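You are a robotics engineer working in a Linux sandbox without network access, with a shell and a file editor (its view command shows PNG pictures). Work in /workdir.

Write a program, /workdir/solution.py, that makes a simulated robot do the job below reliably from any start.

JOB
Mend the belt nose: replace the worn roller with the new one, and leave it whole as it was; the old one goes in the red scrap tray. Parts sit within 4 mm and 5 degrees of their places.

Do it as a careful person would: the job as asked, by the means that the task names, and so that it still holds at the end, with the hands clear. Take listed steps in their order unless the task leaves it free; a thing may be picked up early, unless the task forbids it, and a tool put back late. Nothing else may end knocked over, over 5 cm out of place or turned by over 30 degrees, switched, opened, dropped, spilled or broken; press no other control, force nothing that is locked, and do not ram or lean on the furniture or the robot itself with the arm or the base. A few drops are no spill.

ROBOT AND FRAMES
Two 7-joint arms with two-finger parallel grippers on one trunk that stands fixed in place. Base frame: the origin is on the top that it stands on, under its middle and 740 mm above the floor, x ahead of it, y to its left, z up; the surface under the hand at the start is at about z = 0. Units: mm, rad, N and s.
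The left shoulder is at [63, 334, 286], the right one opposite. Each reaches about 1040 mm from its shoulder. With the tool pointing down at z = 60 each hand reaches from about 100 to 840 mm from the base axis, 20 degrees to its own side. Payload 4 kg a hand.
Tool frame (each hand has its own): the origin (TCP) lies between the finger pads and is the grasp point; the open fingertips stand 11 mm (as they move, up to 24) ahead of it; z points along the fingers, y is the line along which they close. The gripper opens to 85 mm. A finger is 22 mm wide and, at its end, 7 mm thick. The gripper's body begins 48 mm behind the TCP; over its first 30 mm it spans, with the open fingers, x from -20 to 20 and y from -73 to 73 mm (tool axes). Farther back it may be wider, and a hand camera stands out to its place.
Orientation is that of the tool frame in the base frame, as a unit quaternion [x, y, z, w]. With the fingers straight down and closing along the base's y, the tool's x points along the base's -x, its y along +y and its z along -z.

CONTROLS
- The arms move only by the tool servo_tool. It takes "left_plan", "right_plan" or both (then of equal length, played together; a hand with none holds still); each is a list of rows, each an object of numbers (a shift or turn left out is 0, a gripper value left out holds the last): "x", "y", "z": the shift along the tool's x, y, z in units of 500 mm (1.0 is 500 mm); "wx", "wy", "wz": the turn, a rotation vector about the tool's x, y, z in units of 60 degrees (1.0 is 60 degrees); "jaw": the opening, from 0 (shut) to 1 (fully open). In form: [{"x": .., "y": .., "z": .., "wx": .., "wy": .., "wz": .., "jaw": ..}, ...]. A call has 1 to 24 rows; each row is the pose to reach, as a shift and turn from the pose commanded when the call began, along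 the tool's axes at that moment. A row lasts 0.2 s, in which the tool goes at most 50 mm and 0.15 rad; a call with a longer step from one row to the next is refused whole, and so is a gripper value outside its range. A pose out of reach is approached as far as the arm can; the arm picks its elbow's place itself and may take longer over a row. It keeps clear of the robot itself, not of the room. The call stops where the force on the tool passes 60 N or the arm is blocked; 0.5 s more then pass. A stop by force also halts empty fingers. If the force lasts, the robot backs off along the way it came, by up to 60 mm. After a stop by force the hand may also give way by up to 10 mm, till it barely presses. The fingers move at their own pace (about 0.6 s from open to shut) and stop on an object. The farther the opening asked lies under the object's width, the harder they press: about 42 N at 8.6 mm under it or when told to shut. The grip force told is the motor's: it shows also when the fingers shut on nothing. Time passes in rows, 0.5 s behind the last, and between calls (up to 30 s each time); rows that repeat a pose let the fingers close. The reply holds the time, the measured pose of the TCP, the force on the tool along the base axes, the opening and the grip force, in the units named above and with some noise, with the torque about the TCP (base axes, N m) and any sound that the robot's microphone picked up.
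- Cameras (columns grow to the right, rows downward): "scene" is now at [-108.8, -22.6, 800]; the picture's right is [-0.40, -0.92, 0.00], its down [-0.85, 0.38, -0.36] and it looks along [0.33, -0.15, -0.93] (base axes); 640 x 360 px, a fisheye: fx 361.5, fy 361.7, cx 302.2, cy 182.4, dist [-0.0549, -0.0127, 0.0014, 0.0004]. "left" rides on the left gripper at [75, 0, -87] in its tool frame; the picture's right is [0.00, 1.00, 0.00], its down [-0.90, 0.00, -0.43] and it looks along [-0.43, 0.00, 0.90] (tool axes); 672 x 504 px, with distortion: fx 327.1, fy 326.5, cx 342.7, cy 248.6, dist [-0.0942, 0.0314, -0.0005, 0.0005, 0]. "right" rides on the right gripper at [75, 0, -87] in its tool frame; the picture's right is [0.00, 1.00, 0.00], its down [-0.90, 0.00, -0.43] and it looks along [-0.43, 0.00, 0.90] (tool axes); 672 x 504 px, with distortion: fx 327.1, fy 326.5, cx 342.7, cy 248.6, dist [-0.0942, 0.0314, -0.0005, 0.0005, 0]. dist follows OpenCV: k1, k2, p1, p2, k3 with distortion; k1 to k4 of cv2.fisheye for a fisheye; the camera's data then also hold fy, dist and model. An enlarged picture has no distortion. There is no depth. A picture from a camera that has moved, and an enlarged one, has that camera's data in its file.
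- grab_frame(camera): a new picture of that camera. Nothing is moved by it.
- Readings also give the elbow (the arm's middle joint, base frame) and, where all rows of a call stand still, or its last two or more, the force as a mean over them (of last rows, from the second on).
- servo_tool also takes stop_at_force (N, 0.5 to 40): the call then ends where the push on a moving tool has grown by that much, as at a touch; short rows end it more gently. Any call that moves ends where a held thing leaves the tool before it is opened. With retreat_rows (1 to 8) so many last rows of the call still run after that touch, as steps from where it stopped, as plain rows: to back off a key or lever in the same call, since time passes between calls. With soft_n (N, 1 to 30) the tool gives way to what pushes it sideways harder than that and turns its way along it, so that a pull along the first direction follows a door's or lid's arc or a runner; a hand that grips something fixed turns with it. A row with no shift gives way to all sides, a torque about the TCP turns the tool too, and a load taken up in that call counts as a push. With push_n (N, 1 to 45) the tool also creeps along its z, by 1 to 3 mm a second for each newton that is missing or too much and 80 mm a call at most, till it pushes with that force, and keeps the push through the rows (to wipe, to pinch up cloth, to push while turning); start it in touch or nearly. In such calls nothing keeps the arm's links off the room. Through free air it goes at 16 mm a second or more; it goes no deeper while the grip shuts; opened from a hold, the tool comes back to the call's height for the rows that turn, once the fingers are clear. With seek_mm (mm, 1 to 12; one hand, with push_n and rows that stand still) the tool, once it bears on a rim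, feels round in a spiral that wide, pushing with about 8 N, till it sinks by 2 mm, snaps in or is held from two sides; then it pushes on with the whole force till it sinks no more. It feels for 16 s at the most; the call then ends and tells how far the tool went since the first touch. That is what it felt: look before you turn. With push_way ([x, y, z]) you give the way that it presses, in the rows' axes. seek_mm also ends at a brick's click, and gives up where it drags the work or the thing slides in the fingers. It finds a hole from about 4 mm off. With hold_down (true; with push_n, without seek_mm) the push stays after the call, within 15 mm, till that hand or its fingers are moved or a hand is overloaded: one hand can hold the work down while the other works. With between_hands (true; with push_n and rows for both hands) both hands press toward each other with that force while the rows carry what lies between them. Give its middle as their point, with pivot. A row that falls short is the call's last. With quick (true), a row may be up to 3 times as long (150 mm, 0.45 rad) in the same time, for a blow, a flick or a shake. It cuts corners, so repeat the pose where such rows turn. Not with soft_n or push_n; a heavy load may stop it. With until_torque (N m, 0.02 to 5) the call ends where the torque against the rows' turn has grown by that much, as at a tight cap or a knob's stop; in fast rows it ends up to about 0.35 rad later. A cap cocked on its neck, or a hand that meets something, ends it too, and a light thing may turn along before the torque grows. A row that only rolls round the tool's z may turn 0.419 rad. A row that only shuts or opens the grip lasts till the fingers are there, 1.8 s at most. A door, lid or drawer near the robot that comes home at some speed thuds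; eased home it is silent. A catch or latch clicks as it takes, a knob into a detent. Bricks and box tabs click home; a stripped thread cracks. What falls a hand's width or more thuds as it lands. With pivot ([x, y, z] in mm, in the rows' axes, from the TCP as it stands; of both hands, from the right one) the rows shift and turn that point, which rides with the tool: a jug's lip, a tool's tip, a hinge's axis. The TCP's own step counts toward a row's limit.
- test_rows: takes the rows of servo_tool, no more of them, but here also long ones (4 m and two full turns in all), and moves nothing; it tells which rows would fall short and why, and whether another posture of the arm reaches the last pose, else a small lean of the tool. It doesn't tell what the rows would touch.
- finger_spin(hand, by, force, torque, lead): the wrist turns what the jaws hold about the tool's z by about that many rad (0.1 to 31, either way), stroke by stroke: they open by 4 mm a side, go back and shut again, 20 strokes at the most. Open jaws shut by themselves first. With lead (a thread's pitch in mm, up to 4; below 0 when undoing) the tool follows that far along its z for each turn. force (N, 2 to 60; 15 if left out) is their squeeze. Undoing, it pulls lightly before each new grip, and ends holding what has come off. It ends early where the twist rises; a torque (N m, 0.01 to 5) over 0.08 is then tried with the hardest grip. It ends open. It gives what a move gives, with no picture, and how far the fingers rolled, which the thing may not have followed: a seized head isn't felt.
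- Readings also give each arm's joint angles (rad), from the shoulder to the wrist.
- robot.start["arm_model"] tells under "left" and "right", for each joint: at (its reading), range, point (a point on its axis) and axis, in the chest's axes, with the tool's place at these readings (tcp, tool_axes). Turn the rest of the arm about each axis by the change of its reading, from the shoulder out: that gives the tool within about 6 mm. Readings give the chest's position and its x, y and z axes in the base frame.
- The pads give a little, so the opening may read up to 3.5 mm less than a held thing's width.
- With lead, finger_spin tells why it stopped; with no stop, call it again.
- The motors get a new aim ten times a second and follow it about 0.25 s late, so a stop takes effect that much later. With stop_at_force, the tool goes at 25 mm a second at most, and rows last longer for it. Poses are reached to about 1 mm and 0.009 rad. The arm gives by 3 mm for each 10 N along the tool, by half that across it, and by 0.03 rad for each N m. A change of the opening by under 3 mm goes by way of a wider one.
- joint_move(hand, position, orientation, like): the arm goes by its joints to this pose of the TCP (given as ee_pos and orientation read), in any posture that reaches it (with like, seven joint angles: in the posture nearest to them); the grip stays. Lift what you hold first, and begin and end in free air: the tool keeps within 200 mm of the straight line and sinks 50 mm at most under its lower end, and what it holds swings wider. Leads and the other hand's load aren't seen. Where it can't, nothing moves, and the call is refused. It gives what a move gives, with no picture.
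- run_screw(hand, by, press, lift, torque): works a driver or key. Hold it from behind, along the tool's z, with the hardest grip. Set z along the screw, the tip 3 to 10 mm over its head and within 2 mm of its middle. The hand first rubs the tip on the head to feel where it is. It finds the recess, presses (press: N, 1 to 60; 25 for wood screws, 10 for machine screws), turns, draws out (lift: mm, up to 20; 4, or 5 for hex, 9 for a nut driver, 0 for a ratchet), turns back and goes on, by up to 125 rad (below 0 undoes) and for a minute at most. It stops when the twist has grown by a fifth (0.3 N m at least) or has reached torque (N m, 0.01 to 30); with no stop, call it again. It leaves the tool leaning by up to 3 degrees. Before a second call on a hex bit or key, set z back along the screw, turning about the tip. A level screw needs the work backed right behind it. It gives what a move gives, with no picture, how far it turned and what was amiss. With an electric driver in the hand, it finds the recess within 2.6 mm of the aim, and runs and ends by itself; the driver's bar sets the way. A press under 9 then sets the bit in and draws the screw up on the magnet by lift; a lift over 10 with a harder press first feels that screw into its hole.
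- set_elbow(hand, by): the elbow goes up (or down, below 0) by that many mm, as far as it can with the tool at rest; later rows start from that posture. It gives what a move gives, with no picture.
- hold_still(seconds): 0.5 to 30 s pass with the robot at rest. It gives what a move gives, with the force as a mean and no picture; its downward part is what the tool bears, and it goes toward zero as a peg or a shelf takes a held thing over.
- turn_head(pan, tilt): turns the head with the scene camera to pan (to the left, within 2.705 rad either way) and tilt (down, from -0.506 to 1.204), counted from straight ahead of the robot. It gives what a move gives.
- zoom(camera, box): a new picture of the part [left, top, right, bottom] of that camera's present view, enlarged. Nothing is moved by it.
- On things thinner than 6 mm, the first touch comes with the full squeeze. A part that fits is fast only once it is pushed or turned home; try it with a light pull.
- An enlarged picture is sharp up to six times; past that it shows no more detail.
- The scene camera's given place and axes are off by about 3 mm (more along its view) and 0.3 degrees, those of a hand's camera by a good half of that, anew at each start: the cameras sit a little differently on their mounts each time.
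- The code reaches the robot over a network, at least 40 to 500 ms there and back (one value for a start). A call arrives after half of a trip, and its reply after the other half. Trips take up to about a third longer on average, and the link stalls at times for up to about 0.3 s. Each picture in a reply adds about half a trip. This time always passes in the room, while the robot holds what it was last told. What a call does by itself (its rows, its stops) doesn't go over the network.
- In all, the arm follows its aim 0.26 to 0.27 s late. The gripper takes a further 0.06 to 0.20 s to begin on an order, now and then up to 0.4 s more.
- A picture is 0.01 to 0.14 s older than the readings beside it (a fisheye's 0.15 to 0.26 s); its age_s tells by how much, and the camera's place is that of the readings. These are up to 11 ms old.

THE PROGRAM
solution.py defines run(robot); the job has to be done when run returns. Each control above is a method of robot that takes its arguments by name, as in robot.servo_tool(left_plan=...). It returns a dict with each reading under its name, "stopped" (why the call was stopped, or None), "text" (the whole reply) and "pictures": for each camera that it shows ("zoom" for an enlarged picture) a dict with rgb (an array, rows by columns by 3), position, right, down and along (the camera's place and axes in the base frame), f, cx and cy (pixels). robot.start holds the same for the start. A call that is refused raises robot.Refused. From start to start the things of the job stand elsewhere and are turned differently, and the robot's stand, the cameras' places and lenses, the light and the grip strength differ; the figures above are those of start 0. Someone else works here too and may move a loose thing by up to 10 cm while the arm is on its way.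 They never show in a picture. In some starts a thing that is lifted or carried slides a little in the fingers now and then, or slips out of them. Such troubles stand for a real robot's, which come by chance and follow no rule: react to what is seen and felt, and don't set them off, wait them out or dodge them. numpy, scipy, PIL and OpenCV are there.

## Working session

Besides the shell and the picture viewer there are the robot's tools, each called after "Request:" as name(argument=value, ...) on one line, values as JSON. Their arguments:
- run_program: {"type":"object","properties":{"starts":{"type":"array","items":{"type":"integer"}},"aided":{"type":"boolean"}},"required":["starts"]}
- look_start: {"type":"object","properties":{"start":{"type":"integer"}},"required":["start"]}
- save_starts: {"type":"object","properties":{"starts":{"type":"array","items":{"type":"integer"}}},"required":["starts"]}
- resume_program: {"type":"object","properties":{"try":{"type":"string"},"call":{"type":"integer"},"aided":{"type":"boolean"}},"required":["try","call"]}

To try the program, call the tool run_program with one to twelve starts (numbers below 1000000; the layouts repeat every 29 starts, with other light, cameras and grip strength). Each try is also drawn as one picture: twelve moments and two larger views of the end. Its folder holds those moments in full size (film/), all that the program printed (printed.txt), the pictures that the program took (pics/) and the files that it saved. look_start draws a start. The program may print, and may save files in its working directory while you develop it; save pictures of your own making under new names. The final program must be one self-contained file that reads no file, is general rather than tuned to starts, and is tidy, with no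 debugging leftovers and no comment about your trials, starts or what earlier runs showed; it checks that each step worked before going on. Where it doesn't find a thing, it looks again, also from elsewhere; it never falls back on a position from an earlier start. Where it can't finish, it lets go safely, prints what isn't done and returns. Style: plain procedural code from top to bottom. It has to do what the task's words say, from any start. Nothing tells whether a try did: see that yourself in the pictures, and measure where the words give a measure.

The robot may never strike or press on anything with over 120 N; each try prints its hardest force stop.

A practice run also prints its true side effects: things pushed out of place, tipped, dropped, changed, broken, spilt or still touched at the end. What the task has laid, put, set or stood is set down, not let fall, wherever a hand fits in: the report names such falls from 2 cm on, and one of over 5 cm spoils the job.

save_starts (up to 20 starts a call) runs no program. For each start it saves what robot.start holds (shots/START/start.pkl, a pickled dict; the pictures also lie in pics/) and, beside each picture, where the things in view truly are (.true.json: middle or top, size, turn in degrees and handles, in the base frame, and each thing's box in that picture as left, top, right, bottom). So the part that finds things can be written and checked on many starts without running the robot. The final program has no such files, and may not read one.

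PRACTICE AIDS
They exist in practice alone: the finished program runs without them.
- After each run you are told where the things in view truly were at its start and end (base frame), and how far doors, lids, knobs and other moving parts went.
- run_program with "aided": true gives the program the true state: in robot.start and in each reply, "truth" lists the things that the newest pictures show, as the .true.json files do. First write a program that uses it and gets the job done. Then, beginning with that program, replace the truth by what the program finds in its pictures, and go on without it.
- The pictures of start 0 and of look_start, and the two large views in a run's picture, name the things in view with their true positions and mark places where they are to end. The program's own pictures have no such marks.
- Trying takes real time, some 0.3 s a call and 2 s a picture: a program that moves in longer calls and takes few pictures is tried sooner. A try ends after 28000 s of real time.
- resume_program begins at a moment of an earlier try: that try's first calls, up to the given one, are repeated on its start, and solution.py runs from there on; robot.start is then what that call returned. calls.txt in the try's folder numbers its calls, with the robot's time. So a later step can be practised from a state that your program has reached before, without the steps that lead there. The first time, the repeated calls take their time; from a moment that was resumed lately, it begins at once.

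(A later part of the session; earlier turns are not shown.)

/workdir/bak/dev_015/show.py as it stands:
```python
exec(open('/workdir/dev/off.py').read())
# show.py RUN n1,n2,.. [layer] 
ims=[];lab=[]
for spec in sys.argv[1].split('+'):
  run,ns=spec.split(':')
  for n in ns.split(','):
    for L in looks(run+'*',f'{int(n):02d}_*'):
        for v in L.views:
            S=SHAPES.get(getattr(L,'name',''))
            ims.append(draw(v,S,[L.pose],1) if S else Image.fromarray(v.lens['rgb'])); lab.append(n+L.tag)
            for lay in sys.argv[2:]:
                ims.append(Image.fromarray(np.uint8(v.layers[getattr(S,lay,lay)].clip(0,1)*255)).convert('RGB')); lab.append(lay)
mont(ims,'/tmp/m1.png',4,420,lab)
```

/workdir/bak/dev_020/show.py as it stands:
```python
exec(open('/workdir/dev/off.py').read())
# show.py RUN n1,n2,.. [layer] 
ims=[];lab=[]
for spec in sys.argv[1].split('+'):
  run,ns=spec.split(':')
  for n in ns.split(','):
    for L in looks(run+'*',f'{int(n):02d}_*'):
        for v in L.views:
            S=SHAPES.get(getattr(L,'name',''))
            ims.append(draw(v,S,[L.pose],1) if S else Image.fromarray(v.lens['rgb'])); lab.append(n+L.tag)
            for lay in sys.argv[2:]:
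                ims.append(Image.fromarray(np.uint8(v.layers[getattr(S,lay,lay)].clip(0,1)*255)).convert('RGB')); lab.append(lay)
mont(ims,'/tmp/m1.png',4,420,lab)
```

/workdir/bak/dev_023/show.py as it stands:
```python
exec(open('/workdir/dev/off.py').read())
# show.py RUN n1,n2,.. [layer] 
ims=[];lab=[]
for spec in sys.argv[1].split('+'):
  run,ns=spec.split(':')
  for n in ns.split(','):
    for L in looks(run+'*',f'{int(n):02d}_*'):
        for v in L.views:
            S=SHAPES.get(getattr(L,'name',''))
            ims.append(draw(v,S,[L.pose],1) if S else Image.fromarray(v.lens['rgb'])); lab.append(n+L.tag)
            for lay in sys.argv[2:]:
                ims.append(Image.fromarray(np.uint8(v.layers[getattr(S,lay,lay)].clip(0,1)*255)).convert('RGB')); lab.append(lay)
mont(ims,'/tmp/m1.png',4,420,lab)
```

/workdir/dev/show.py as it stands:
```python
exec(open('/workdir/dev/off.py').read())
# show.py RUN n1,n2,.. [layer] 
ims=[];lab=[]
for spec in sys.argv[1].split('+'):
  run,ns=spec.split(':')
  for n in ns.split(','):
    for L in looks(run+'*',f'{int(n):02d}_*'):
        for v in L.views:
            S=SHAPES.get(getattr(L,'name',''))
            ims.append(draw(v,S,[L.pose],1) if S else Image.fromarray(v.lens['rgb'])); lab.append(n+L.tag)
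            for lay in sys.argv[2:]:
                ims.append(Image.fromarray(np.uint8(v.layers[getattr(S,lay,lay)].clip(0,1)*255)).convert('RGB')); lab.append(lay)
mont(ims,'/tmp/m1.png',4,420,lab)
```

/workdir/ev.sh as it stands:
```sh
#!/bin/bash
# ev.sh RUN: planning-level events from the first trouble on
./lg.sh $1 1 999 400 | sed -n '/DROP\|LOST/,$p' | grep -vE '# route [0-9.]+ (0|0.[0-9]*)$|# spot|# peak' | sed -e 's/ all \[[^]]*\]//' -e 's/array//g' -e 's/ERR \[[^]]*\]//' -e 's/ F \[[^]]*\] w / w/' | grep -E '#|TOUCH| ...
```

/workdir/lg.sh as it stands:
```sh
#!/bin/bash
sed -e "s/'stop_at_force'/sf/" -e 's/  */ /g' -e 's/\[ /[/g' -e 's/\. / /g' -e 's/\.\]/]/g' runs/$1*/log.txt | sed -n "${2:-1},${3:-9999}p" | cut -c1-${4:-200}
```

```bash
cd /workdir && for d in runs/032*; do echo "== ${d:14}: $(grep -c SHORT $d/log.txt) short, $(grep -c LOST $d/log.txt) lost"; sed -e 's/  */ /g' -e 's/\[ /[/g' $d/log.txt | grep -E 'fit new roller' | grep -v held | sed -e 's/ d \[[^]]*\]//' -e 's/fit new roller//' -e 's/\(ERR \[[^]]*\]\).*/\1/' | head -7 | cut -c1-90; done; ./ev.sh 032_start257 1 30 120 | grep -v 'route\|park'
```

```text
== 170: 0 short, 0 lost
 # 4  - sl sup [18 52 27] fill 0.28 ERR [30.3 -9.4 21.9 1.6]
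 # 5  - sl sup [56 69 50] fill 0.15 ERR [5.5 -4.9 17. 4.6]
 # 6  - sl sup [71 53 59] fill 0.15 ERR [-3.7 -2. 6.1 -0.1]
 # 7  - sl sup [66 67 56] fill 0.15 ERR [0.5 -1.5 -4.4 2.1]
 # 8  - sl sup [10 31 25] fill 0.41 ERR [103.8 -2.1 0.4 -5.5]
 # 9  - sl sup [9 29 25] fill 0.31 ERR [111.9 -2.5 14.5 -8.9]
 # 10  - sl sup [38 32 23] fill 0.38 ERR [-1.6 11.6 12.9 13.5]
== 199: 0 short, 0 lost
 # 4  - sl sup [8 33 19] fill 0.0 ERR [79.4 1. 5.8 -0.4]
 # 5  - sl sup [16 61 35] fill 0.03 ERR [63.2 -1.7 5.8 1.2]
 # 6  - sl sup [63 53 52] fill 0.08 ERR [-6.3 1.5 0.1 2.6]
 # 7  - sl sup [55 54 47] fill 0.13 ERR [-13.8 -1.6 9.4 1.8]
 # 8  - sl sup [49 50 43] fill 0.0 ERR [14. 95.2 -0.2 53.2]
 # 9  - sl sup [58 54 51] fill 0.0 ERR [13.5 87.1 -5. 56.8]
 # 10  - sl sup [33 30 30] fill 0.24 ERR [-396.9 -46.5 21.7 25.5]
== 228: 0 short, 0 lost
 # 4  - sl sup [13 50 22] fill 0.15 ERR [33.9 -10.8 22.2 2.5]
 # 5  - sl sup [33 64 35] fill 0.08 ERR [7.4 -2.6 28.3 5.1]
 # 6  - sl sup [45 68 39] fill 0.13 ERR [-9.2 -15.9 0.4 -0.4]
 # 7  - sl sup [49 67 38] fill 0.21 ERR [-2.6 -9.1 11.4 4.2]
 # 8  - sl sup [47 42 19] fill 0.23 ERR [-3.3 18.8 7.8 10.1]
 # 9  + sl sup [51 78 72] fill 0.6 ERR [-13.4 -3.8 21.4 0. ]
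 # 28  + sl sup [68 93 91] fill 1.0 ERR [5.7 0.8 0.9 0.1]
== 257: 0 short, 0 lost
 # 5  - sl sup [27 57 42] fill 0.56 ERR [50.9 -1.5 7.2 2.1]
 # 6  - sl sup [63 82 55] fill 0.54 ERR [-3.8 -5.6 29.9 1.8]
 # 7  - sl sup [13 40 30] fill 0.49 ERR [80.1 -3.3 21.8 -4.4]
 # 8  - sl sup [12 39 29] fill 0.49 ERR [85.1 -1.5 15.5 -3.8]
 # 9  - sl sup [68 58 57] fill 0.56 ERR [0.5 -0.2 1.1 1.5]
 # 10  - sl sup [66 72 56] fill 0.56 ERR [-1.8 -3. 12.6 1.7]
 # 11  - sl sup [59 56 54] fill 0.0 ERR [-6.7 86.9 21.7 53.6]
== 286: 0 short, 1 lost
 # 5  + sl sup [68 72 55] fill 0.94 ERR [-4. -4.7 20.9 2.3]
 # 6  + sl sup [84 77 67] fill 1.0 ERR [5.7 2. -15.5 0.7]
 # 31  + sl sup [92 97 96] fill 1.0 ERR [1.3 -0.3 -0.2 0.1]
 # 33  + sl sup [54 84 72] fill 0.95 ERR [0.5 -0.5 -0.1 -0. ]
 # 34  - sl sup [54 84 72] fill 0.95 ERR [0.5 -0.5 0.1 -0. ]
== 315: 0 short, 0 lost
 # 5  - sl sup [13 39 30] fill 0.41 ERR [68.1 2.8 0.3 -1. ]
 # 6  - sl sup [18 52 29] fill 0.46 ERR [32.9 -5.7 22.5 3.8]
 # 7  - sl sup [12 35 27] fill 0.38 ERR [89.8 0.4 12.3 -5.5]
 # 8  - sl sup [12 35 27] fill 0.38 ERR [88.6 0.2 14.1 -5.8]
 # 9  - sl sup [63 44 49] fill 0.36 ERR [-1.4 0. 0.4 1.7]
 # 10  - sl sup [57 68 48] fill 0.46 ERR [-2.1 -3. 14.7 2.8]
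 # 11  - sl sup [39 42 27] fill 0.15 ERR [-8. 47.2 -1.2 30.7]
== 344: 0 short, 0 lost
 # 5  - sl sup [8 34 21] fill 0.49 ERR [72.9 -0.6 5.6 -1. ]
 # 6  - sl sup [19 51 30] fill 0.36 ERR [46.2 -2.5 10.7 4.2]
 # 7  - sl sup [60 62 47] fill 0.26 ERR [-2.6 1.9 -0.2 2. ]
 # 8  - sl sup [78 69 56] fill 0.28 ERR [-3.9 -3.3 35. 0.5]
 # 9  - sl sup [10 33 22] fill 0.44 ERR [105.4 -0. 6.1 -5.3]
 # 10  - sl sup [9 31 20] fill 0.46 ERR [111.6 -1.7 8.4 -6.1]
 # 11  - sl sup [43 46 33] fill 0.18 ERR [-20.9 71.9 0.1 43. ]
== 373: 0 short, 0 lost
 # 4  - sl sup [7 50 21] fill 0.54 ERR [78.3 1.5 0.1 1. ]
 # 5  - sl sup [94 75 69] fill 0.46 ERR [0.6 1.4 14.5 -0.6]
 # 6  - sl sup [90 83 59] fill 0.46 ERR [0.6 1.3 5.2 -0.4]
 # 7  - sl sup [95 88 79] fill 0.46 ERR [0.2 1.7 -1. -0.1]
 # 8  - sl sup [54 48 43] fill 0.0 ERR [-2. 84.6 21.7 52.7]
 # 9  - sl sup [57 54 44] fill 0.0 ERR [10. 91.6 3.8 56.4]
 # 10  - sl sup [41 27 27] fill 0.25 ERR [-396.6 -36.6 22.6 25.3]
```

```bash
cd /workdir && for d in runs/032*; do echo -n "${d:14}: "; sed -e 's/  */ /g' -e 's/\[ /[/g' $d/log.txt | sed '/fit new roller +/q' | awk '/^t=/{printf "M "} /spot new/{printf "| "} /peak/{printf "%s ", substr($3,1,1)} /fit new roller \+/{print $0}' | sed -e 's/.*| \(.*\)#.*XX/\1/' -e 's/ d \[[^]]*\]//' -e 's/fit new roller//' -e 's/\(ERR \[[^]]*\]\).*/\1/' | cut -c1-150; done; ./lg.sh 032_start257 1 999 150 | sed -n '/fit new roller +/,$p' | grep -E 'grip|fit (new|worn|tray)|lowered| - ' | sed -e 's/ all \[[^]]*\]//' -e 's/ dir \[[^]]*\]//' -e 's/ d \[[^]]*\]//' -e 's/\(ERR \[[^]]*\]\).*/\1/' | sed -n 1,44p | cut -c1-100
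```

```text
170: s s s s s | s s s M | l l l | s s s  # 16  + sl sup [83 68 74] fill 0.91 ERR [-0.3 -1.1 5.9 -0.1]
199: s s s s s | s s M | l l l | s s s  # 14  + sl sup [77 74 82] fill 0.98 ERR [1.9 4.7 5.3 0.6]
228: s s s s s | s s M | l l l  # 9  + sl sup [51 78 72] fill 0.6 ERR [-13.4 -3.8 21.4 0. ]
257: s s s s s | s s s M | l l l | s s s  # 18  + sl sup [83 82 79] fill 0.89 ERR [3.8 -0.9 -7.7 0.3]
286: s s s s s | s s s  # 5  + sl sup [68 72 55] fill 0.94 ERR [-4. -4.7 20.9 2.3]
315: s s s s s | s s s M | l l l | s s s  # 17  + sl sup [74 66 71] fill 0.91 ERR [1. -1.9 1.8 0.5]
344: s s s s s | s s s M | l l l | s s s  # 17  + sl sup [50 70 64] fill 0.93 ERR [-8.1 0.3 10. 0.3]
373: s s s s s | s s M | l l l | s s s  # 14  + sl sup [85 72 79] fill 1.0 ERR [0.9 2.1 0.3 0.4]
 # 18 fit new roller + sl sup [83 82 79] fill 0.89 ERR [3.8 -0.9 -7.7 0.3]
 # grip far clip direct 14.0 36 at [-1.3 0 42.9] lean 4.0 0.09
 # grip far clip direct 14.0 36 at [-1.3 0 42.9] lean 4.0 0.09
 # lowered [0.3 0.4 0.1 -0 -0.1 -0.2] ['heard: pop']
 # grip near clip direct 14.0 36 at [-7.8 0 44.5] lean 24.0 0.42
 # grip near clip direct 14.0 36 at [-7.8 0 44.5] lean 24.0 0.42
 # 28 fit near clip - held sl sup [85 80 78] fill 1.0 ERR [-1.3 0.2 -0 -0 ]
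 # lowered [-0.8 0.4 0.1 0.1 -0 -0.1] ['heard: pop', 'heard: pop']
 # grip worn roller direct 36.0 48 at [3.8 0 10.3] lean 25.0 2.81
 # 30 fit worn roller + sl sup [15 95 86] fill 0.92 ERR [-0.2 -0.9 -0.4 -0.1]
 # grip worn roller direct 36.0 48 at [3.8 0 10.3] lean 25.0 2.81
 # 31 fit worn roller + held sl sup [96 99 97] fill 0.95 ERR [-0.1 0.5 -0.2 -0.2]
 # 32 fit tray + sl sup [70 71 70] fill 1.0 ERR [-0.3 -0.2 0 -0.1]
 # 33 fit tray - sl sup [70 71 70] fill 1.0 ERR [-0.3 -0.1 0 -0.1]
 # lowered [0.5 -0.9 -0.8 -0.1 0 0.1] ['heard: pop', 'heard: pop']
 # 34 fit worn roller + sl sup [91 99 96] fill 0.95 ERR [0 -0.5 -0.4 0.3]
 # 35 fit tray + sl sup [77 71 71] fill 0.93 ERR [-0 0.1 0 -0 ]
 # 36 fit tray - sl sup [77 69 70] fill 0.93 ERR [-0 0.1 0 -0.1]
 # grip new roller direct 36.0 48 at [2.1 0 14.9] lean 5.0 4.89
 # 37 fit new roller + sl sup [67 79 83] fill 1.0 ERR [-11.2 1.3 -8 0.2]
 # 38 fit new roller - sl sup [62 88 85] fill 1.0 ERR [-9.2 0 -1.8 -0.1]
 # grip new roller direct 36.0 48 at [1 0 15] lean 4.0 5.37
 # 39 fit new roller + held sl sup [66 90 80] fill 0.87 ERR [6.5 -0.3 -0.3 -0.2]
 # 40 fit new roller - held sl sup [67 91 81] fill 0.84 ERR [4.6 -0.4 -0.1 -0.1]
 # lowered [-1.3 6.8 10.6 -0.1 0.5 -1.6] ['heard: pop', 'heard: pop']
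 # 41 fit new roller + held sl sup [84 87 84] fill 0.74 ERR [-1.1 -0.7 0.1 -2.3]
 # 42 fit new roller - held sl sup [89 90 89] fill 0.74 ERR [-1 -0.6 -0.1 -2.4]
 # lowered [-4.1 6.4 11.9 -0.1 0.6 -1.5] ['heard: pop', 'heard: pop']
 # 43 fit new roller + held sl sup [78 87 85] fill 0.74 ERR [-0.7 -0.1 0.9 -2.8]
 # 44 fit new roller - held sl sup [78 89 86] fill 0.74 ERR [-0.6 -0.1 0.8 -2.8]
 # lowered [-8.3 7.2 11.6 -0.2 0.6 -1.4] ['heard: pop', 'heard: pop']
 # 45 fit new roller + held sl sup [77 87 85] fill 0.63 ERR [3.1 -0.6 -0.9 -2.9]
 # 46 fit new roller - held sl sup [83 89 87] fill 0.62 ERR [-0.4 -0.6 -0.5 -2.9]
 # 47 fit new roller + held sl sup [89 91 86] fill 0.91 ERR [-1 -0.7 -1 -0.4]
 # lowered [0.1 0.7 -0.8 0.1 -0.2 -0.2] ['heard: pop', 'heard: pop']
 # 48 fit new roller + sl sup [70 88 76] fill 0.99 ERR [-0.2 -0.1 -0.3 0.3]
 # 49 fit new roller - sl sup [71 89 77] fill 0.99 ERR [-0.2 -0.1 0.2 0.3]
 # grip new roller direct 36.0 48 at [0 0 7] lean 1.0 2.17
 # 50 fit new roller + sl sup [78 93 86] fill 0.98 ERR [-0.2 0.1 -0.3 0.3]
 # grip new roller direct 36.0 48 at [0 0 7] lean 1.0 2.09
 # 51 fit new roller + held sl sup [87 90 88] fill 0.8 ERR [-0.5 -0.6 0.1 -0.1]
 # lowered [-1.7 0.5 0.5 0.2 0.2 -0.1] ['heard: pop', 'heard: pop']
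 # 52 fit new roller + sl sup [64 82 81] fill 0.99 ERR [0.6 -0.2 -0.4 -0.2]
 # grip near clip direct 14.0 36 at [-7.8 0 44.5] lean 24.0 0.42
```

```bash
cd /workdir && OMP_NUM_THREADS=1 python3 dev/show.py '032_start257:37,39' && sed -i 's/,4,420,lab/,4,int(__import__("os").environ.get("W",420)),lab/' dev/show.py && W=500 OMP_NUM_THREADS=1 python3 dev/show.py '032_start257:37,39'
```

```text
(no output)
```

View /tmp/m1.png

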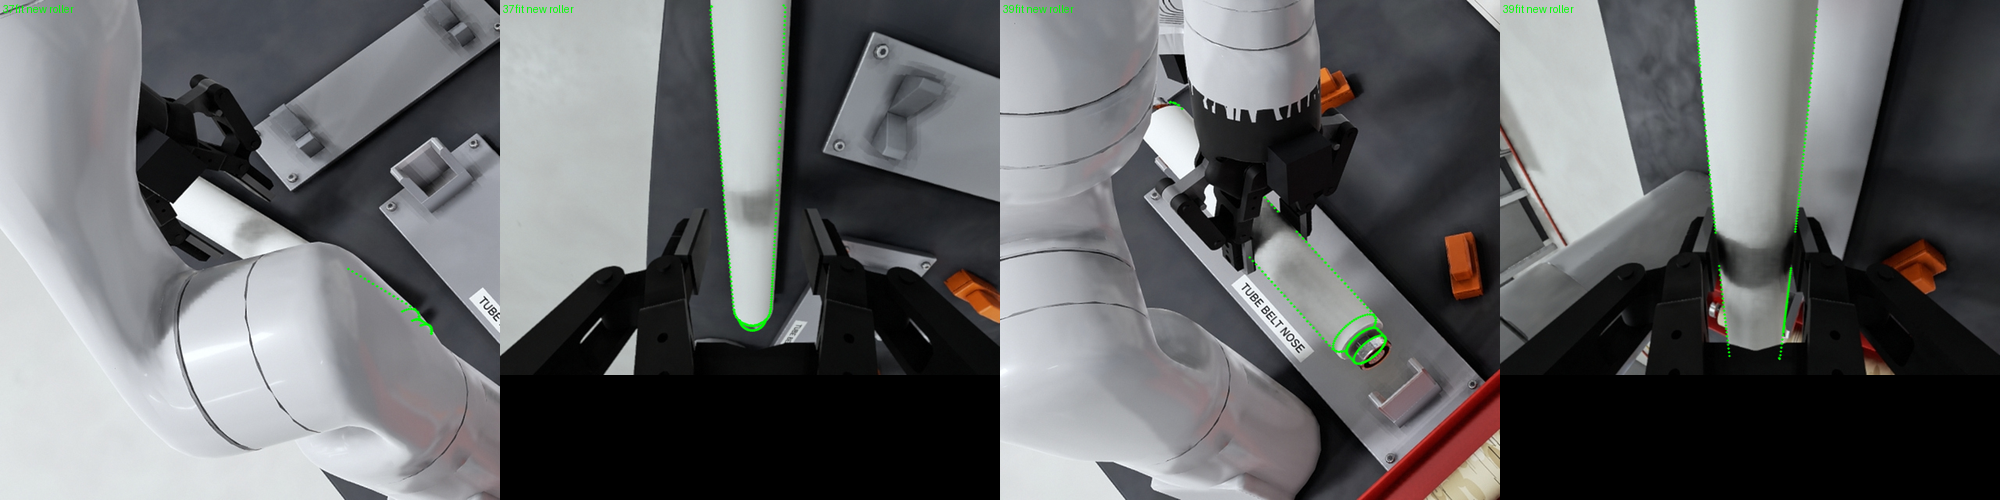

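```bash
cd /workdir && cat build.sh && wc -l dev/*.py solution.py && ls bak && cat dev/ed.py
```

```text
#!/bin/bash
# ./build.sh          -> debug build;  ./build.sh final -> without the debug lines;  ./build.sh FILE -> debug build plus FILE
cd /workdir
if [ "$1" = final ]; then
  cat dev/a_head.py dev/b_plan.py dev/c_move.py dev/d_see.py dev/e_grip.py dev/f_job.py | grep -vE '^\s*(dbg|log|keep|track)\(' > solution.py
else
  cat dev/a_head.py dev/dbg.py dev/b_plan.py dev/c_move.py dev/d_see.py dev/e_grip.py dev/f_job.py ${1:+dev/$1} > solution.py
fi
python3 -m py_compile solution.py
   101 dev/a_head.py
   226 dev/b_plan.py
    53 dev/bench.py
   103 dev/c_move.py
   438 dev/d_see.py
    51 dev/dbg.py
    18 dev/e1.py
    30 dev/e2.py
    63 dev/e3.py
    12 dev/e4.py
    24 dev/e5.py
     7 dev/e6.py
    15 dev/e7.py
   165 dev/e_grip.py
     5 dev/ed.py
   393 dev/f_job.py
    28 dev/kin.py
    61 dev/lib0.py
    36 dev/off.py
     6 dev/offj.py
     7 dev/offp.py
    21 dev/pic.py
    11 dev/refit.py
    13 dev/show.py
    19 dev/t_drop.py
   100 dev/t_job.py
    13 dev/t_off.py
    37 dev/t_rows.py
    38 dev/tall.py
    32 dev/tfit.py
    25 dev/theld.py
    18 dev/tseat.py
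    17 dev/tsurvey.py
    21 dev/tvis.py
  1477 solution.py
  3684 total
dev_015
dev_017
dev_020
dev_023
final_026.py
def sub(f, a, b, n=1):
    s=open(f).read(); assert s.count(a)>=1, (f,a); open(f,'w').write(s.replace(a,b) if n==0 else s.replace(a,b,n))
def between(f, start, end, new):
    s=open(f).read(); i=s.index(start); j=s.index(end,i) if end else len(s); open(f,'w').write(s[:i]+new+s[j:])
A,B,C,D,E,F=['/workdir/dev/'+n+'.py' for n in ('a_head','b_plan','c_move','d_see','e_grip','f_job')]
```

```bash
cd /workdir && ./build.sh final && sed -n 1,420p solution.py
```

```text
"""Mend the belt nose: clips off, worn roller into the scrap tray, new roller in, clips on.

The arm that stands next to the nose does all the work, leaning its hand where the
work lies too close to its shoulder. Poses are 4x4 matrices in the base frame, in mm.
"""
import re
from contextlib import suppress
from functools import partial
from itertools import chain, product
from types import SimpleNamespace

import cv2
import numpy as np
from scipy.ndimage import gaussian_filter1d, maximum_filter1d
from scipy.optimize import differential_evolution, least_squares
from scipy.spatial import ConvexHull
from scipy.spatial.transform import Rotation

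# Parts. A roller's frame has x along its axis; a clip's frame lies in the middle of its
# mouth, with x along its long side; the nose's frame lies on the table, x along the roller.
RADIUS, BODY, TIP, BEARING = 18.0, 118.0, 134.0, 13.0
AXLE_Z, CRADLE_Z = 40.0, 30.0
POST_X, CLIP_Z = 132.25, 54.0
CAP, TAB = (24.5, 10.5, 0.0, 16.0), (16.0, 7.0, 16.0, 34.0)   # half x, half y, foot, top
NOSE, CRADLE = (158.0, 46.0), (109.0, 35.0)                   # the plates' half sizes
TRAY, TRAY_FLOOR, TRAY_RIM = (165.0, 50.0), 4.0, 30.0
LEAFLET = (210.0, 96.0, 265.0)                                # half width, half depth, ridge

UP = np.array([0.0, 0.0, 1.0])
FINGERS_DOWN = np.diag([1.0, -1.0, -1.0, 1.0])
HALF_TURN = np.diag([-1.0, -1.0, 1.0, 1.0])
ROLLERS = WORN, NEW = "worn roller", "new roller"
CLIPS = "far clip", "near clip"

job = SimpleNamespace()   # the robot, its newest readings and what is known of the things


class GiveUp(Exception):
    """The job can't be taken any further."""


class Blocked(GiveUp):
    """The hand can't get to a pose."""


class Lost(Exception):
    """The part has left the fingers."""


# ---------------------------------------------------------------- poses

def shift(x=0.0, y=0.0, z=0.0):
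    pose = np.eye(4)
    pose[:3, 3] = x, y, z
    return pose


def turn(x=0.0, y=0.0, z=0.0):
    pose = np.eye(4)
    pose[:3, :3] = Rotation.from_rotvec([x, y, z]).as_matrix()
    return pose


def placed(x, y, z, yaw):
    return shift(x, y, z) @ turn(z=yaw)


def yaw_of(pose):
    return np.arctan2(pose[1, 0], pose[0, 0])


def wrap(angle, period=2 * np.pi):
    return (angle + period / 2) % period - period / 2


def apply(pose, points):
    return np.asarray(points, float) @ pose[:3, :3].T + pose[:3, 3]


def gap(a, b):
    """Distance and angle between two poses."""
    return (np.linalg.norm(a[:3, 3] - b[:3, 3]),
            Rotation.from_matrix(a[:3, :3].T @ b[:3, :3]).magnitude())


DRAWN_BACK = shift(z=-45)   # the hand just before it takes a part, and just after it has left one
POSTS = {name: placed(x, 0, CLIP_Z, np.pi / 2) for name, x in zip(CLIPS, (POST_X, -POST_X))}
ON_ITS_SIDE = shift(z=13.0) @ turn(x=np.radians(101))   # a clip, on the edges of its cap and its tab
ON_ITS_HEAD = shift(z=TAB[3]) @ turn(x=np.pi)
STEADY = np.array([UP, ON_ITS_SIDE[2, :3], (0.9, 0, -0.43), -UP])   # which way is up for a clip at rest


def straight(a, b, step=40.0, swing=0.12):
    """Poses from a (left out) to b on a straight line."""
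    distance, angle = gap(a, b)
    count = max(1, int(np.ceil(max(distance / step, angle / swing))))
    spin = Rotation.from_matrix(a[:3, :3].T @ b[:3, :3]).as_rotvec()
    return [shift(*(b[:3, 3] - a[:3, 3]) * k) @ a @ turn(*spin * k)
            for k in np.arange(1, count + 1) / count]


# ---------------------------------------------------------------- reach and clearance

def read_build():
    """The arms' shoulders and link lengths, and where the hand cameras ride."""
    start = job.robot.start
    chest, axes = np.array(start["chest position"]), np.array(start["chest axes"])
    job.shoulders, job.roll_signs = {}, {}
    for hand, model in start["arm_model"].items():
        joints = chest + np.array([*model["point"], model["tcp"]]) @ axes
        job.shoulders[hand] = np.append(joints[0, :2], joints[1, 2])
        job.links = np.linalg.norm(np.diff(joints[1::2], axis=0), axis=1)
        job.roll_signs[hand] = np.sign(np.dot(model["axis"][6], model["tool_axes"][2]))


def choose_arm():
    """Take the arm whose shoulder is nearest to the nose; the other one stays as it is."""
    nose = job.places["nose"][:3, 3]
    job.hand, idle = sorted(job.shoulders, key=lambda hand: np.linalg.norm(job.shoulders[hand] - nose))
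    job.shoulder, job.home = job.shoulders[job.hand], tool()
    job.idle_joints = np.array([job.shoulders[idle] * [1, 1, 0], job.shoulders[idle], job.reading[idle + "_elbow"],
                                apply(tool(idle), [0, 0, -job.links[2]]), tool(idle)[:3, 3]])


def posture(poses):
    """Wrist, elbow, wrist distance and the three wrist angles, with the elbow on top."""
    upper, fore, hand = job.links
    wrist = poses[:, :3, 3] - hand * poses[:, :3, 2]
    line = wrist - job.shoulder
    span = np.linalg.norm(line, axis=1)
    out = line * [1, 1, 0] / np.linalg.norm(line[:, :2], axis=1)[:, None]
    rise = np.arcsin(line[:, 2] / span) + np.arccos(
        np.clip((upper ** 2 + span ** 2 - fore ** 2) / (2 * upper * span), -1, 1))
    elbow = job.shoulder + upper * (np.cos(rise)[:, None] * out + np.sin(rise)[:, None] * UP)
    along = (wrist - elbow) / np.linalg.norm(wrist - elbow, axis=1)[:, None]
    across = np.cross(out, UP)
    seen = np.stack([np.cross(across, along), across, along], axis=1) @ poses[:, :3, :3]
    angles = (np.arctan2(-seen[:, 1, 2], -seen[:, 0, 2]), np.arccos(np.clip(seen[:, 2, 2], -1, 1)),
              np.arctan2(-seen[:, 2, 1], seen[:, 2, 0]))
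    return wrist, elbow, span, angles


def fingertip(opening):
    """How far the fingertips stand ahead of the TCP."""
    return 24.2 - 57 + np.sqrt(57 ** 2 - (opening / 2 - 5) ** 2)


def hand_balls(opening):
    """The hand as balls (x, y, z, radius) in the tool frame."""
    pad, tip = opening / 2, fingertip(opening)
    pairs = [(8, pad + 4, tip - 3, 3.5), (-8, pad + 4, tip - 3, 3.5), (0, pad + 7, tip - 22, 11),
             (0, pad + 19, tip - 50, 15), (0, 50, -68, 22), (88, 14, -88, 10), (62, 14, -100, 12),
             (90, 12, -108, 14), (62, 28, -158, 26)]
    middle = [(0, 0, -72, 24), (0, 0, -115, 42), (0, 0, -170, 46), (0, 0, -235, 46),
              (0, 0, -305, 52), (-52, 0, -105, 28)]
    return np.array(pairs + [(x, -y, z, r) for x, y, z, r in pairs] + middle, float)


def carried(pose, balls):
    """Balls given in the frame of a pose, in the frame that holds the pose."""
    return np.column_stack([apply(pose, balls[:, :3]), balls[:, 3]])


def moving_balls(jaw=0.0):
    """The hand and what it holds, with some room for sliding, as balls in the tool frame."""
    balls = hand_balls(max(jaw, opening()))
    if not job.held:
        return balls
    part = ([(x, 0, -2 - abs(x) / 20, RADIUS + 8) for x in np.linspace(10 - TIP, TIP - 10, 11)]
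            if job.held in ROLLERS else [(x, 0, 10, 16) for x in (-15, 0, 15)] + [(0, 0, 22, 16)])
    return np.vstack([balls, carried(np.linalg.inv(job.grip), np.array(part))])


def robot_balls():
    """Both arms and hands, as they stand now, as balls in the base frame."""
    balls = []
    for hand, shoulder in job.shoulders.items():
        joints = np.array([shoulder * [1, 1, 0], shoulder, job.reading[hand + "_elbow"],
                           apply(tool(hand), [0, 0, -job.links[2]])])
        balls += [[*point, 48] for a, b in zip(joints, joints[1:]) for point in np.linspace(a, b, 12)]
        balls += list(carried(tool(hand), hand_balls(job.reading[hand + "_gripper_width"])))
    return np.array(balls)


def rod(a, b, radius):
    """A solid is a box (pose, half sizes) rounded off by a radius."""
    a, b = np.asarray(a, float), np.asarray(b, float)
    spin = Rotation.align_vectors([b - a], [UP])[0].as_rotvec()
    return shift(*(a + b) / 2) @ turn(*spin), (0, 0, np.linalg.norm(b - a) / 2), radius


def bulk(name):
    """A thing as solids in its own frame, grown by the room it should be given."""
    if name in ROLLERS:
        return [(shift(), (TIP - 14, 0, 0), RADIUS)]
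    if name in CLIPS:
        return [(shift(z=TAB[3] / 2), (*CAP[:2], TAB[3] / 2), 4)]
    if name == "nose":
        return [(shift(), (*NOSE, 6), 0)] + [(shift(x, 0, 31), (8, 21, 31), 3) for x in (-POST_X, POST_X)]
    if name == "cradle":
        return [(shift(), (*CRADLE, 6), 0)] + [(shift(x), (7, 22, 23), 2) for x in (-75, 75)]
    if name == "tray":
        return ([(shift(), (*TRAY, TRAY_FLOOR), 0)]
                + [(shift(0, side * (TRAY[1] - 2)), (TRAY[0], 2, TRAY_RIM), 2) for side in (-1, 1)]
                + [(shift(side * (TRAY[0] - 2)), (2, TRAY[1], TRAY_RIM), 2) for side in (-1, 1)])
    width, depth, height = LEAFLET
    return [(shift(0, side * depth / 2, height / 2) @ turn(x=side * np.arctan2(depth, height)),
             (width, 0, np.hypot(depth, height) / 2), 18) for side in (-1, 1)]


def solids(without=None):
    """What the arm keeps clear of: the trunk, what it has run into, the other arm and the things on the table."""
    trunk = [rod((0, 0, 0), (0, 0, 35), 56), (shift(-18, 0, 95), (92, 30, 13), 8),
             rod((-8, 0, 100), (-160, 0, 750), 32)]
    return (trunk + job.bumps + [rod(a, b, 75) for a, b in zip(job.idle_joints, job.idle_joints[1:])]
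            + [(pose @ local, half, radius) for name, pose in job.places.items() if name not in (without, job.held)
               for local, half, radius in bulk(name)])


def distance_to(solid, points):
    pose, half, radius = solid
    outside = np.abs((points - pose[:3, 3]) @ pose[:3, :3]) - half
    return (np.linalg.norm(np.maximum(outside, 0), axis=-1)
            + np.minimum(outside.max(axis=-1), 0) - radius)


def over(value, scale):
    """A cost that grows with the square of a value above zero."""
    return (np.maximum(value, 0) / scale) ** 2


def stretch(poses):
    """How near each pose comes to the limits of the arm's joints: 0 if it is easy, about 1 if tight."""
    wrist, _, span, (swivel, bend, roll) = posture(poses)
    x, y = (wrist - job.shoulder)[:, :2].T
    return (over(264 - span, 9) + over(248 - span, 1) + over(span - 700, 12)
            + over(0.32 - bend, 0.15) + over(bend - 1.8, 0.1) + over(bend - 1.95, 0.02)
            + over(np.abs(swivel) - 1.0, 0.5) + over(np.abs(roll) - 2.4, 0.2) + over(np.abs(roll) - 2.85, 0.03)
            + over(80 - np.hypot(x, y), 20) + over(np.abs(np.arctan2(y, x)) - 2.5, 0.06))


def strain(poses, balls, without=None):
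    """For each pose: 0 if it is easy and clear, about 1 if tight, large if it can't be taken or has failed."""
    poses = np.asarray(poses)
    wrist, elbow, _, _ = posture(poses)
    cost = stretch(poses)
    for balk in job.balks:
        cost += 20 * np.exp(-(((poses - balk) * [3, 3, 3, 0.03]) ** 2).sum(axis=(1, 2)))
    points = np.einsum("nij,mj->nmi", poses[:, :3, :3], balls[:, :3]) + poses[:, None, :3, 3]
    radii = balls[:, 3]
    cost += over(2 - (points[..., 2] - radii).min(axis=1), 1)
    column = rod(job.shoulder * [1, 1, 0], job.shoulder + 20 * UP, 54)
    cost += over(3 - (distance_to(column, points) - radii).min(axis=1), 4)
    forearm = np.stack([wrist + (elbow - wrist) * k for k in (0.25, 0.5, 0.75, 1.0)], axis=1)
    points, radii = np.concatenate([points, forearm], axis=1), np.append(radii, [50] * 4)
    for solid in solids(without):
        cost += over(3 - (distance_to(solid, points) - radii).min(axis=1), 2)
    return cost


def strain_at_grip(poses, balls, without=None):
    """The same for poses that the hand must also be able to draw back from."""
    return np.maximum(strain(poses, balls, without), strain(poses @ DRAWN_BACK, balls, without))


def to_polar(pose, roll):
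    """A pose as bearing, distance and height from the arm's foot, lean and wrist roll."""
    x, y = pose[:2, 3] - job.shoulder[:2]
    bearing = np.arctan2(y, x)
    local = turn(z=-bearing) @ pose
    axis = np.cross(-UP, local[:3, 2])
    lean = axis / max(np.linalg.norm(axis), 1e-9) * np.arccos(np.clip(-local[2, 2], -1, 1))
    twist = yaw_of(FINGERS_DOWN @ turn(*-lean) @ local)
    return np.array([bearing, np.hypot(x, y), pose[2, 3], lean[0], lean[1], roll + wrap(twist - roll)])


def from_polar(values):
    bearing, distance, height, lean_x, lean_y, twist = values.T
    poses = np.tile(np.eye(4), (len(values), 1, 1))
    poses[:, :3, :3] = (Rotation.from_rotvec(np.outer(bearing, UP))
                        * Rotation.from_rotvec(np.column_stack([lean_x, lean_y, 0 * height]))
                        * Rotation.from_rotvec(np.outer(-twist, UP))).as_matrix() @ FINGERS_DOWN[:3, :3]
    poses[:, :3, 3] = np.column_stack([distance * np.cos(bearing), distance * np.sin(bearing), height])
    return shift(*job.shoulder[:2]) @ poses


def sweep(stops, step):
    """Poses, a step apart at most, that lead round the arm's foot through polar stops (the first left out)."""
    values = []
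    for a, b in zip(stops, stops[1:]):
        change = 8 * np.diff(from_polar(np.linspace(a, b, 9))[:, :3], axis=0)
        length = max(np.linalg.norm(change[..., 3], axis=1).max(),
                     210 * np.linalg.norm(change[..., :3], axis=(1, 2)).max())
        values += list(np.linspace(a, b, 1 + int(np.ceil(length / step)))[1:])
    return from_polar(np.array(values or stops[-1:]))


def route(goal, balls, patience=400):
    """A short clear way from the present pose to a goal: its cost and poses.

    Plain ways (up, round and down) come first; if the best of them is tight, it is bent till it gets easier.
    """
    def consider(inner):
        poses = sweep([start, *inner, end], 15)
        if len(poses) / 15 < best.cost:
            costs = strain([tool(), *poses], balls)
            tight = max(0, costs.max() - max(costs[0], min(costs[-1], 20)))
            cost = len(poses) / 15 + tight + np.log1p(costs.sum() / 20)
            if cost < best.cost:
                best.cost, best.tight, best.inner = cost, tight, inner

    start = to_polar(tool(), job.roll_signs[job.hand] * job.reading[job.hand + "_joint angles"][6])
    end = to_polar(goal, posture(goal[None])[3][2][0])
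    best, random = SimpleNamespace(cost=np.inf), np.random.default_rng(len(job.balks))
    asides = [(0, 0), (0, 35), (0, -35), (35 / start[1], 0), (-35 / start[1], 0)]
    for rise, (turned, out), bulge in product((0, 25, 50, 80, 120, 180, 260), asides, (0, -50, 50)):
        first, last = start + [turned, out, 0, 0, 0, turned], end.copy()
        first[2], last[2] = np.maximum([start[2], end[2]], min(start[2], end[2]) + rise)
        consider(np.array([first, (first + last) / 2 + [0, bulge, 0, 0, 0, 0], last]))
    for _ in range(patience):
        if best.tight > 1:
            bends = random.normal(size=(3, 6)) * (0.4, 100, 100, 0.5, 0.5, 0.8) * (random.random((3, 6)) < 0.3)
            consider(best.inner + bends * random.random() ** 2)
    return best.cost, sweep([start, *best.inner, end], 23 if job.held else 35)


# ---------------------------------------------------------------- moving

def note(reply):
    """Keep the readings and the sounds of a reply."""
    job.reading = {**job.reading, **reply}
    job.sounds += [line for line in reply["text"].splitlines() if line.startswith("heard")]
    return reply


def heard(sound):
    return any(sound in line for line in job.sounds)


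def tool(hand=None):
    hand = hand or job.hand
    pose = shift(*job.reading[hand + "_ee_pos"])
    pose[:3, :3] = Rotation.from_quat(job.reading[hand + "_orientation"]).as_matrix()
    return pose


def at(pose, within):
    return (np.array(gap(tool(), pose)) < (within, 0.15)).all()


def opening():
    return job.reading[job.hand + "_gripper_width"]


def holding():
    """True if the opening matches the width that the fingers should have closed on."""
    return abs(opening() - job.kind.width) < 4


def plan(origin, poses, jaw=None):
    """Poses as the rows that the robot takes."""
    rows, spin = [], np.zeros(3)
    for local in np.linalg.inv(origin) @ np.array(poses):
        short = Rotation.from_matrix(local[:3, :3]).as_rotvec()
        long = short * (1 - 2 * np.pi / max(np.linalg.norm(short), 1e-9))
        spin = min(short, long, key=lambda way: np.linalg.norm(way - spin))
        values = np.append(local[:3, 3] / 500, spin / np.radians(60)).tolist()
        rows.append(dict(zip(("x", "y", "z", "wx", "wy", "wz"), values)) | ({"jaw": jaw / 85} if jaw else {}))
    return {job.hand + "_plan": rows}


def in_reach(way):
    """Ask the robot whether its arm can follow these poses; the first that it can't is avoided from then on."""
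    poses = way[::-int(np.ceil(len(way) / 24))][::-1]
    short = re.search(r"fall short: row (\d+)", job.robot.test_rows(**plan(tool(), poses))["text"])
    if short:
        job.balks.append(poses[int(short[1]) - 1])
    return not short


def play(way, jaw=None, **options):
    """Run through the poses and come to rest. True if the robot stopped early or fell behind."""
    origin, way, stopped = tool(), list(way) + [way[-1]] * 2, False
    while way and not stopped:
        poses, way = way[:24], way[24:]
        reply = note(job.robot.servo_tool(**plan(origin, poses, jaw), **options))
        origin, job.stop = poses[-1], reply["stopped"] or ""
        stopped = bool(job.stop) or not at(origin, 12)
    if stopped:
        note(job.robot.hold_still(seconds=0.5))
    if job.held and not holding():
        raise Lost
    return stopped


def move(goal, step=20.0, **options):
    return play(straight(tool(), goal, step, step / 200), **options)


def feel_to(goal, force, step=4.0):
    """Creep to a pose. True if something was touched on the way."""
    return move(goal, step, stop_at_force=force)


def set_jaw(width):
    note(job.robot.servo_tool(**{job.hand + "_plan": [{"jaw": width / 85}]}))


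def travel(goal, jaw=None):
    """Go to a pose by a clear way, setting the fingers' opening on the way. What is run into is avoided after."""
    for _ in range(4):
        cost, way = route(goal, moving_balls(jaw or 0))
        if cost > 40:
            break
        if in_reach(way):
            if not play(way, jaw):
                return
            job.balks.append(tool())
            if "passed its limit" in job.stop:
                ahead = goal[:3, 3] - tool()[:3, 3]
```

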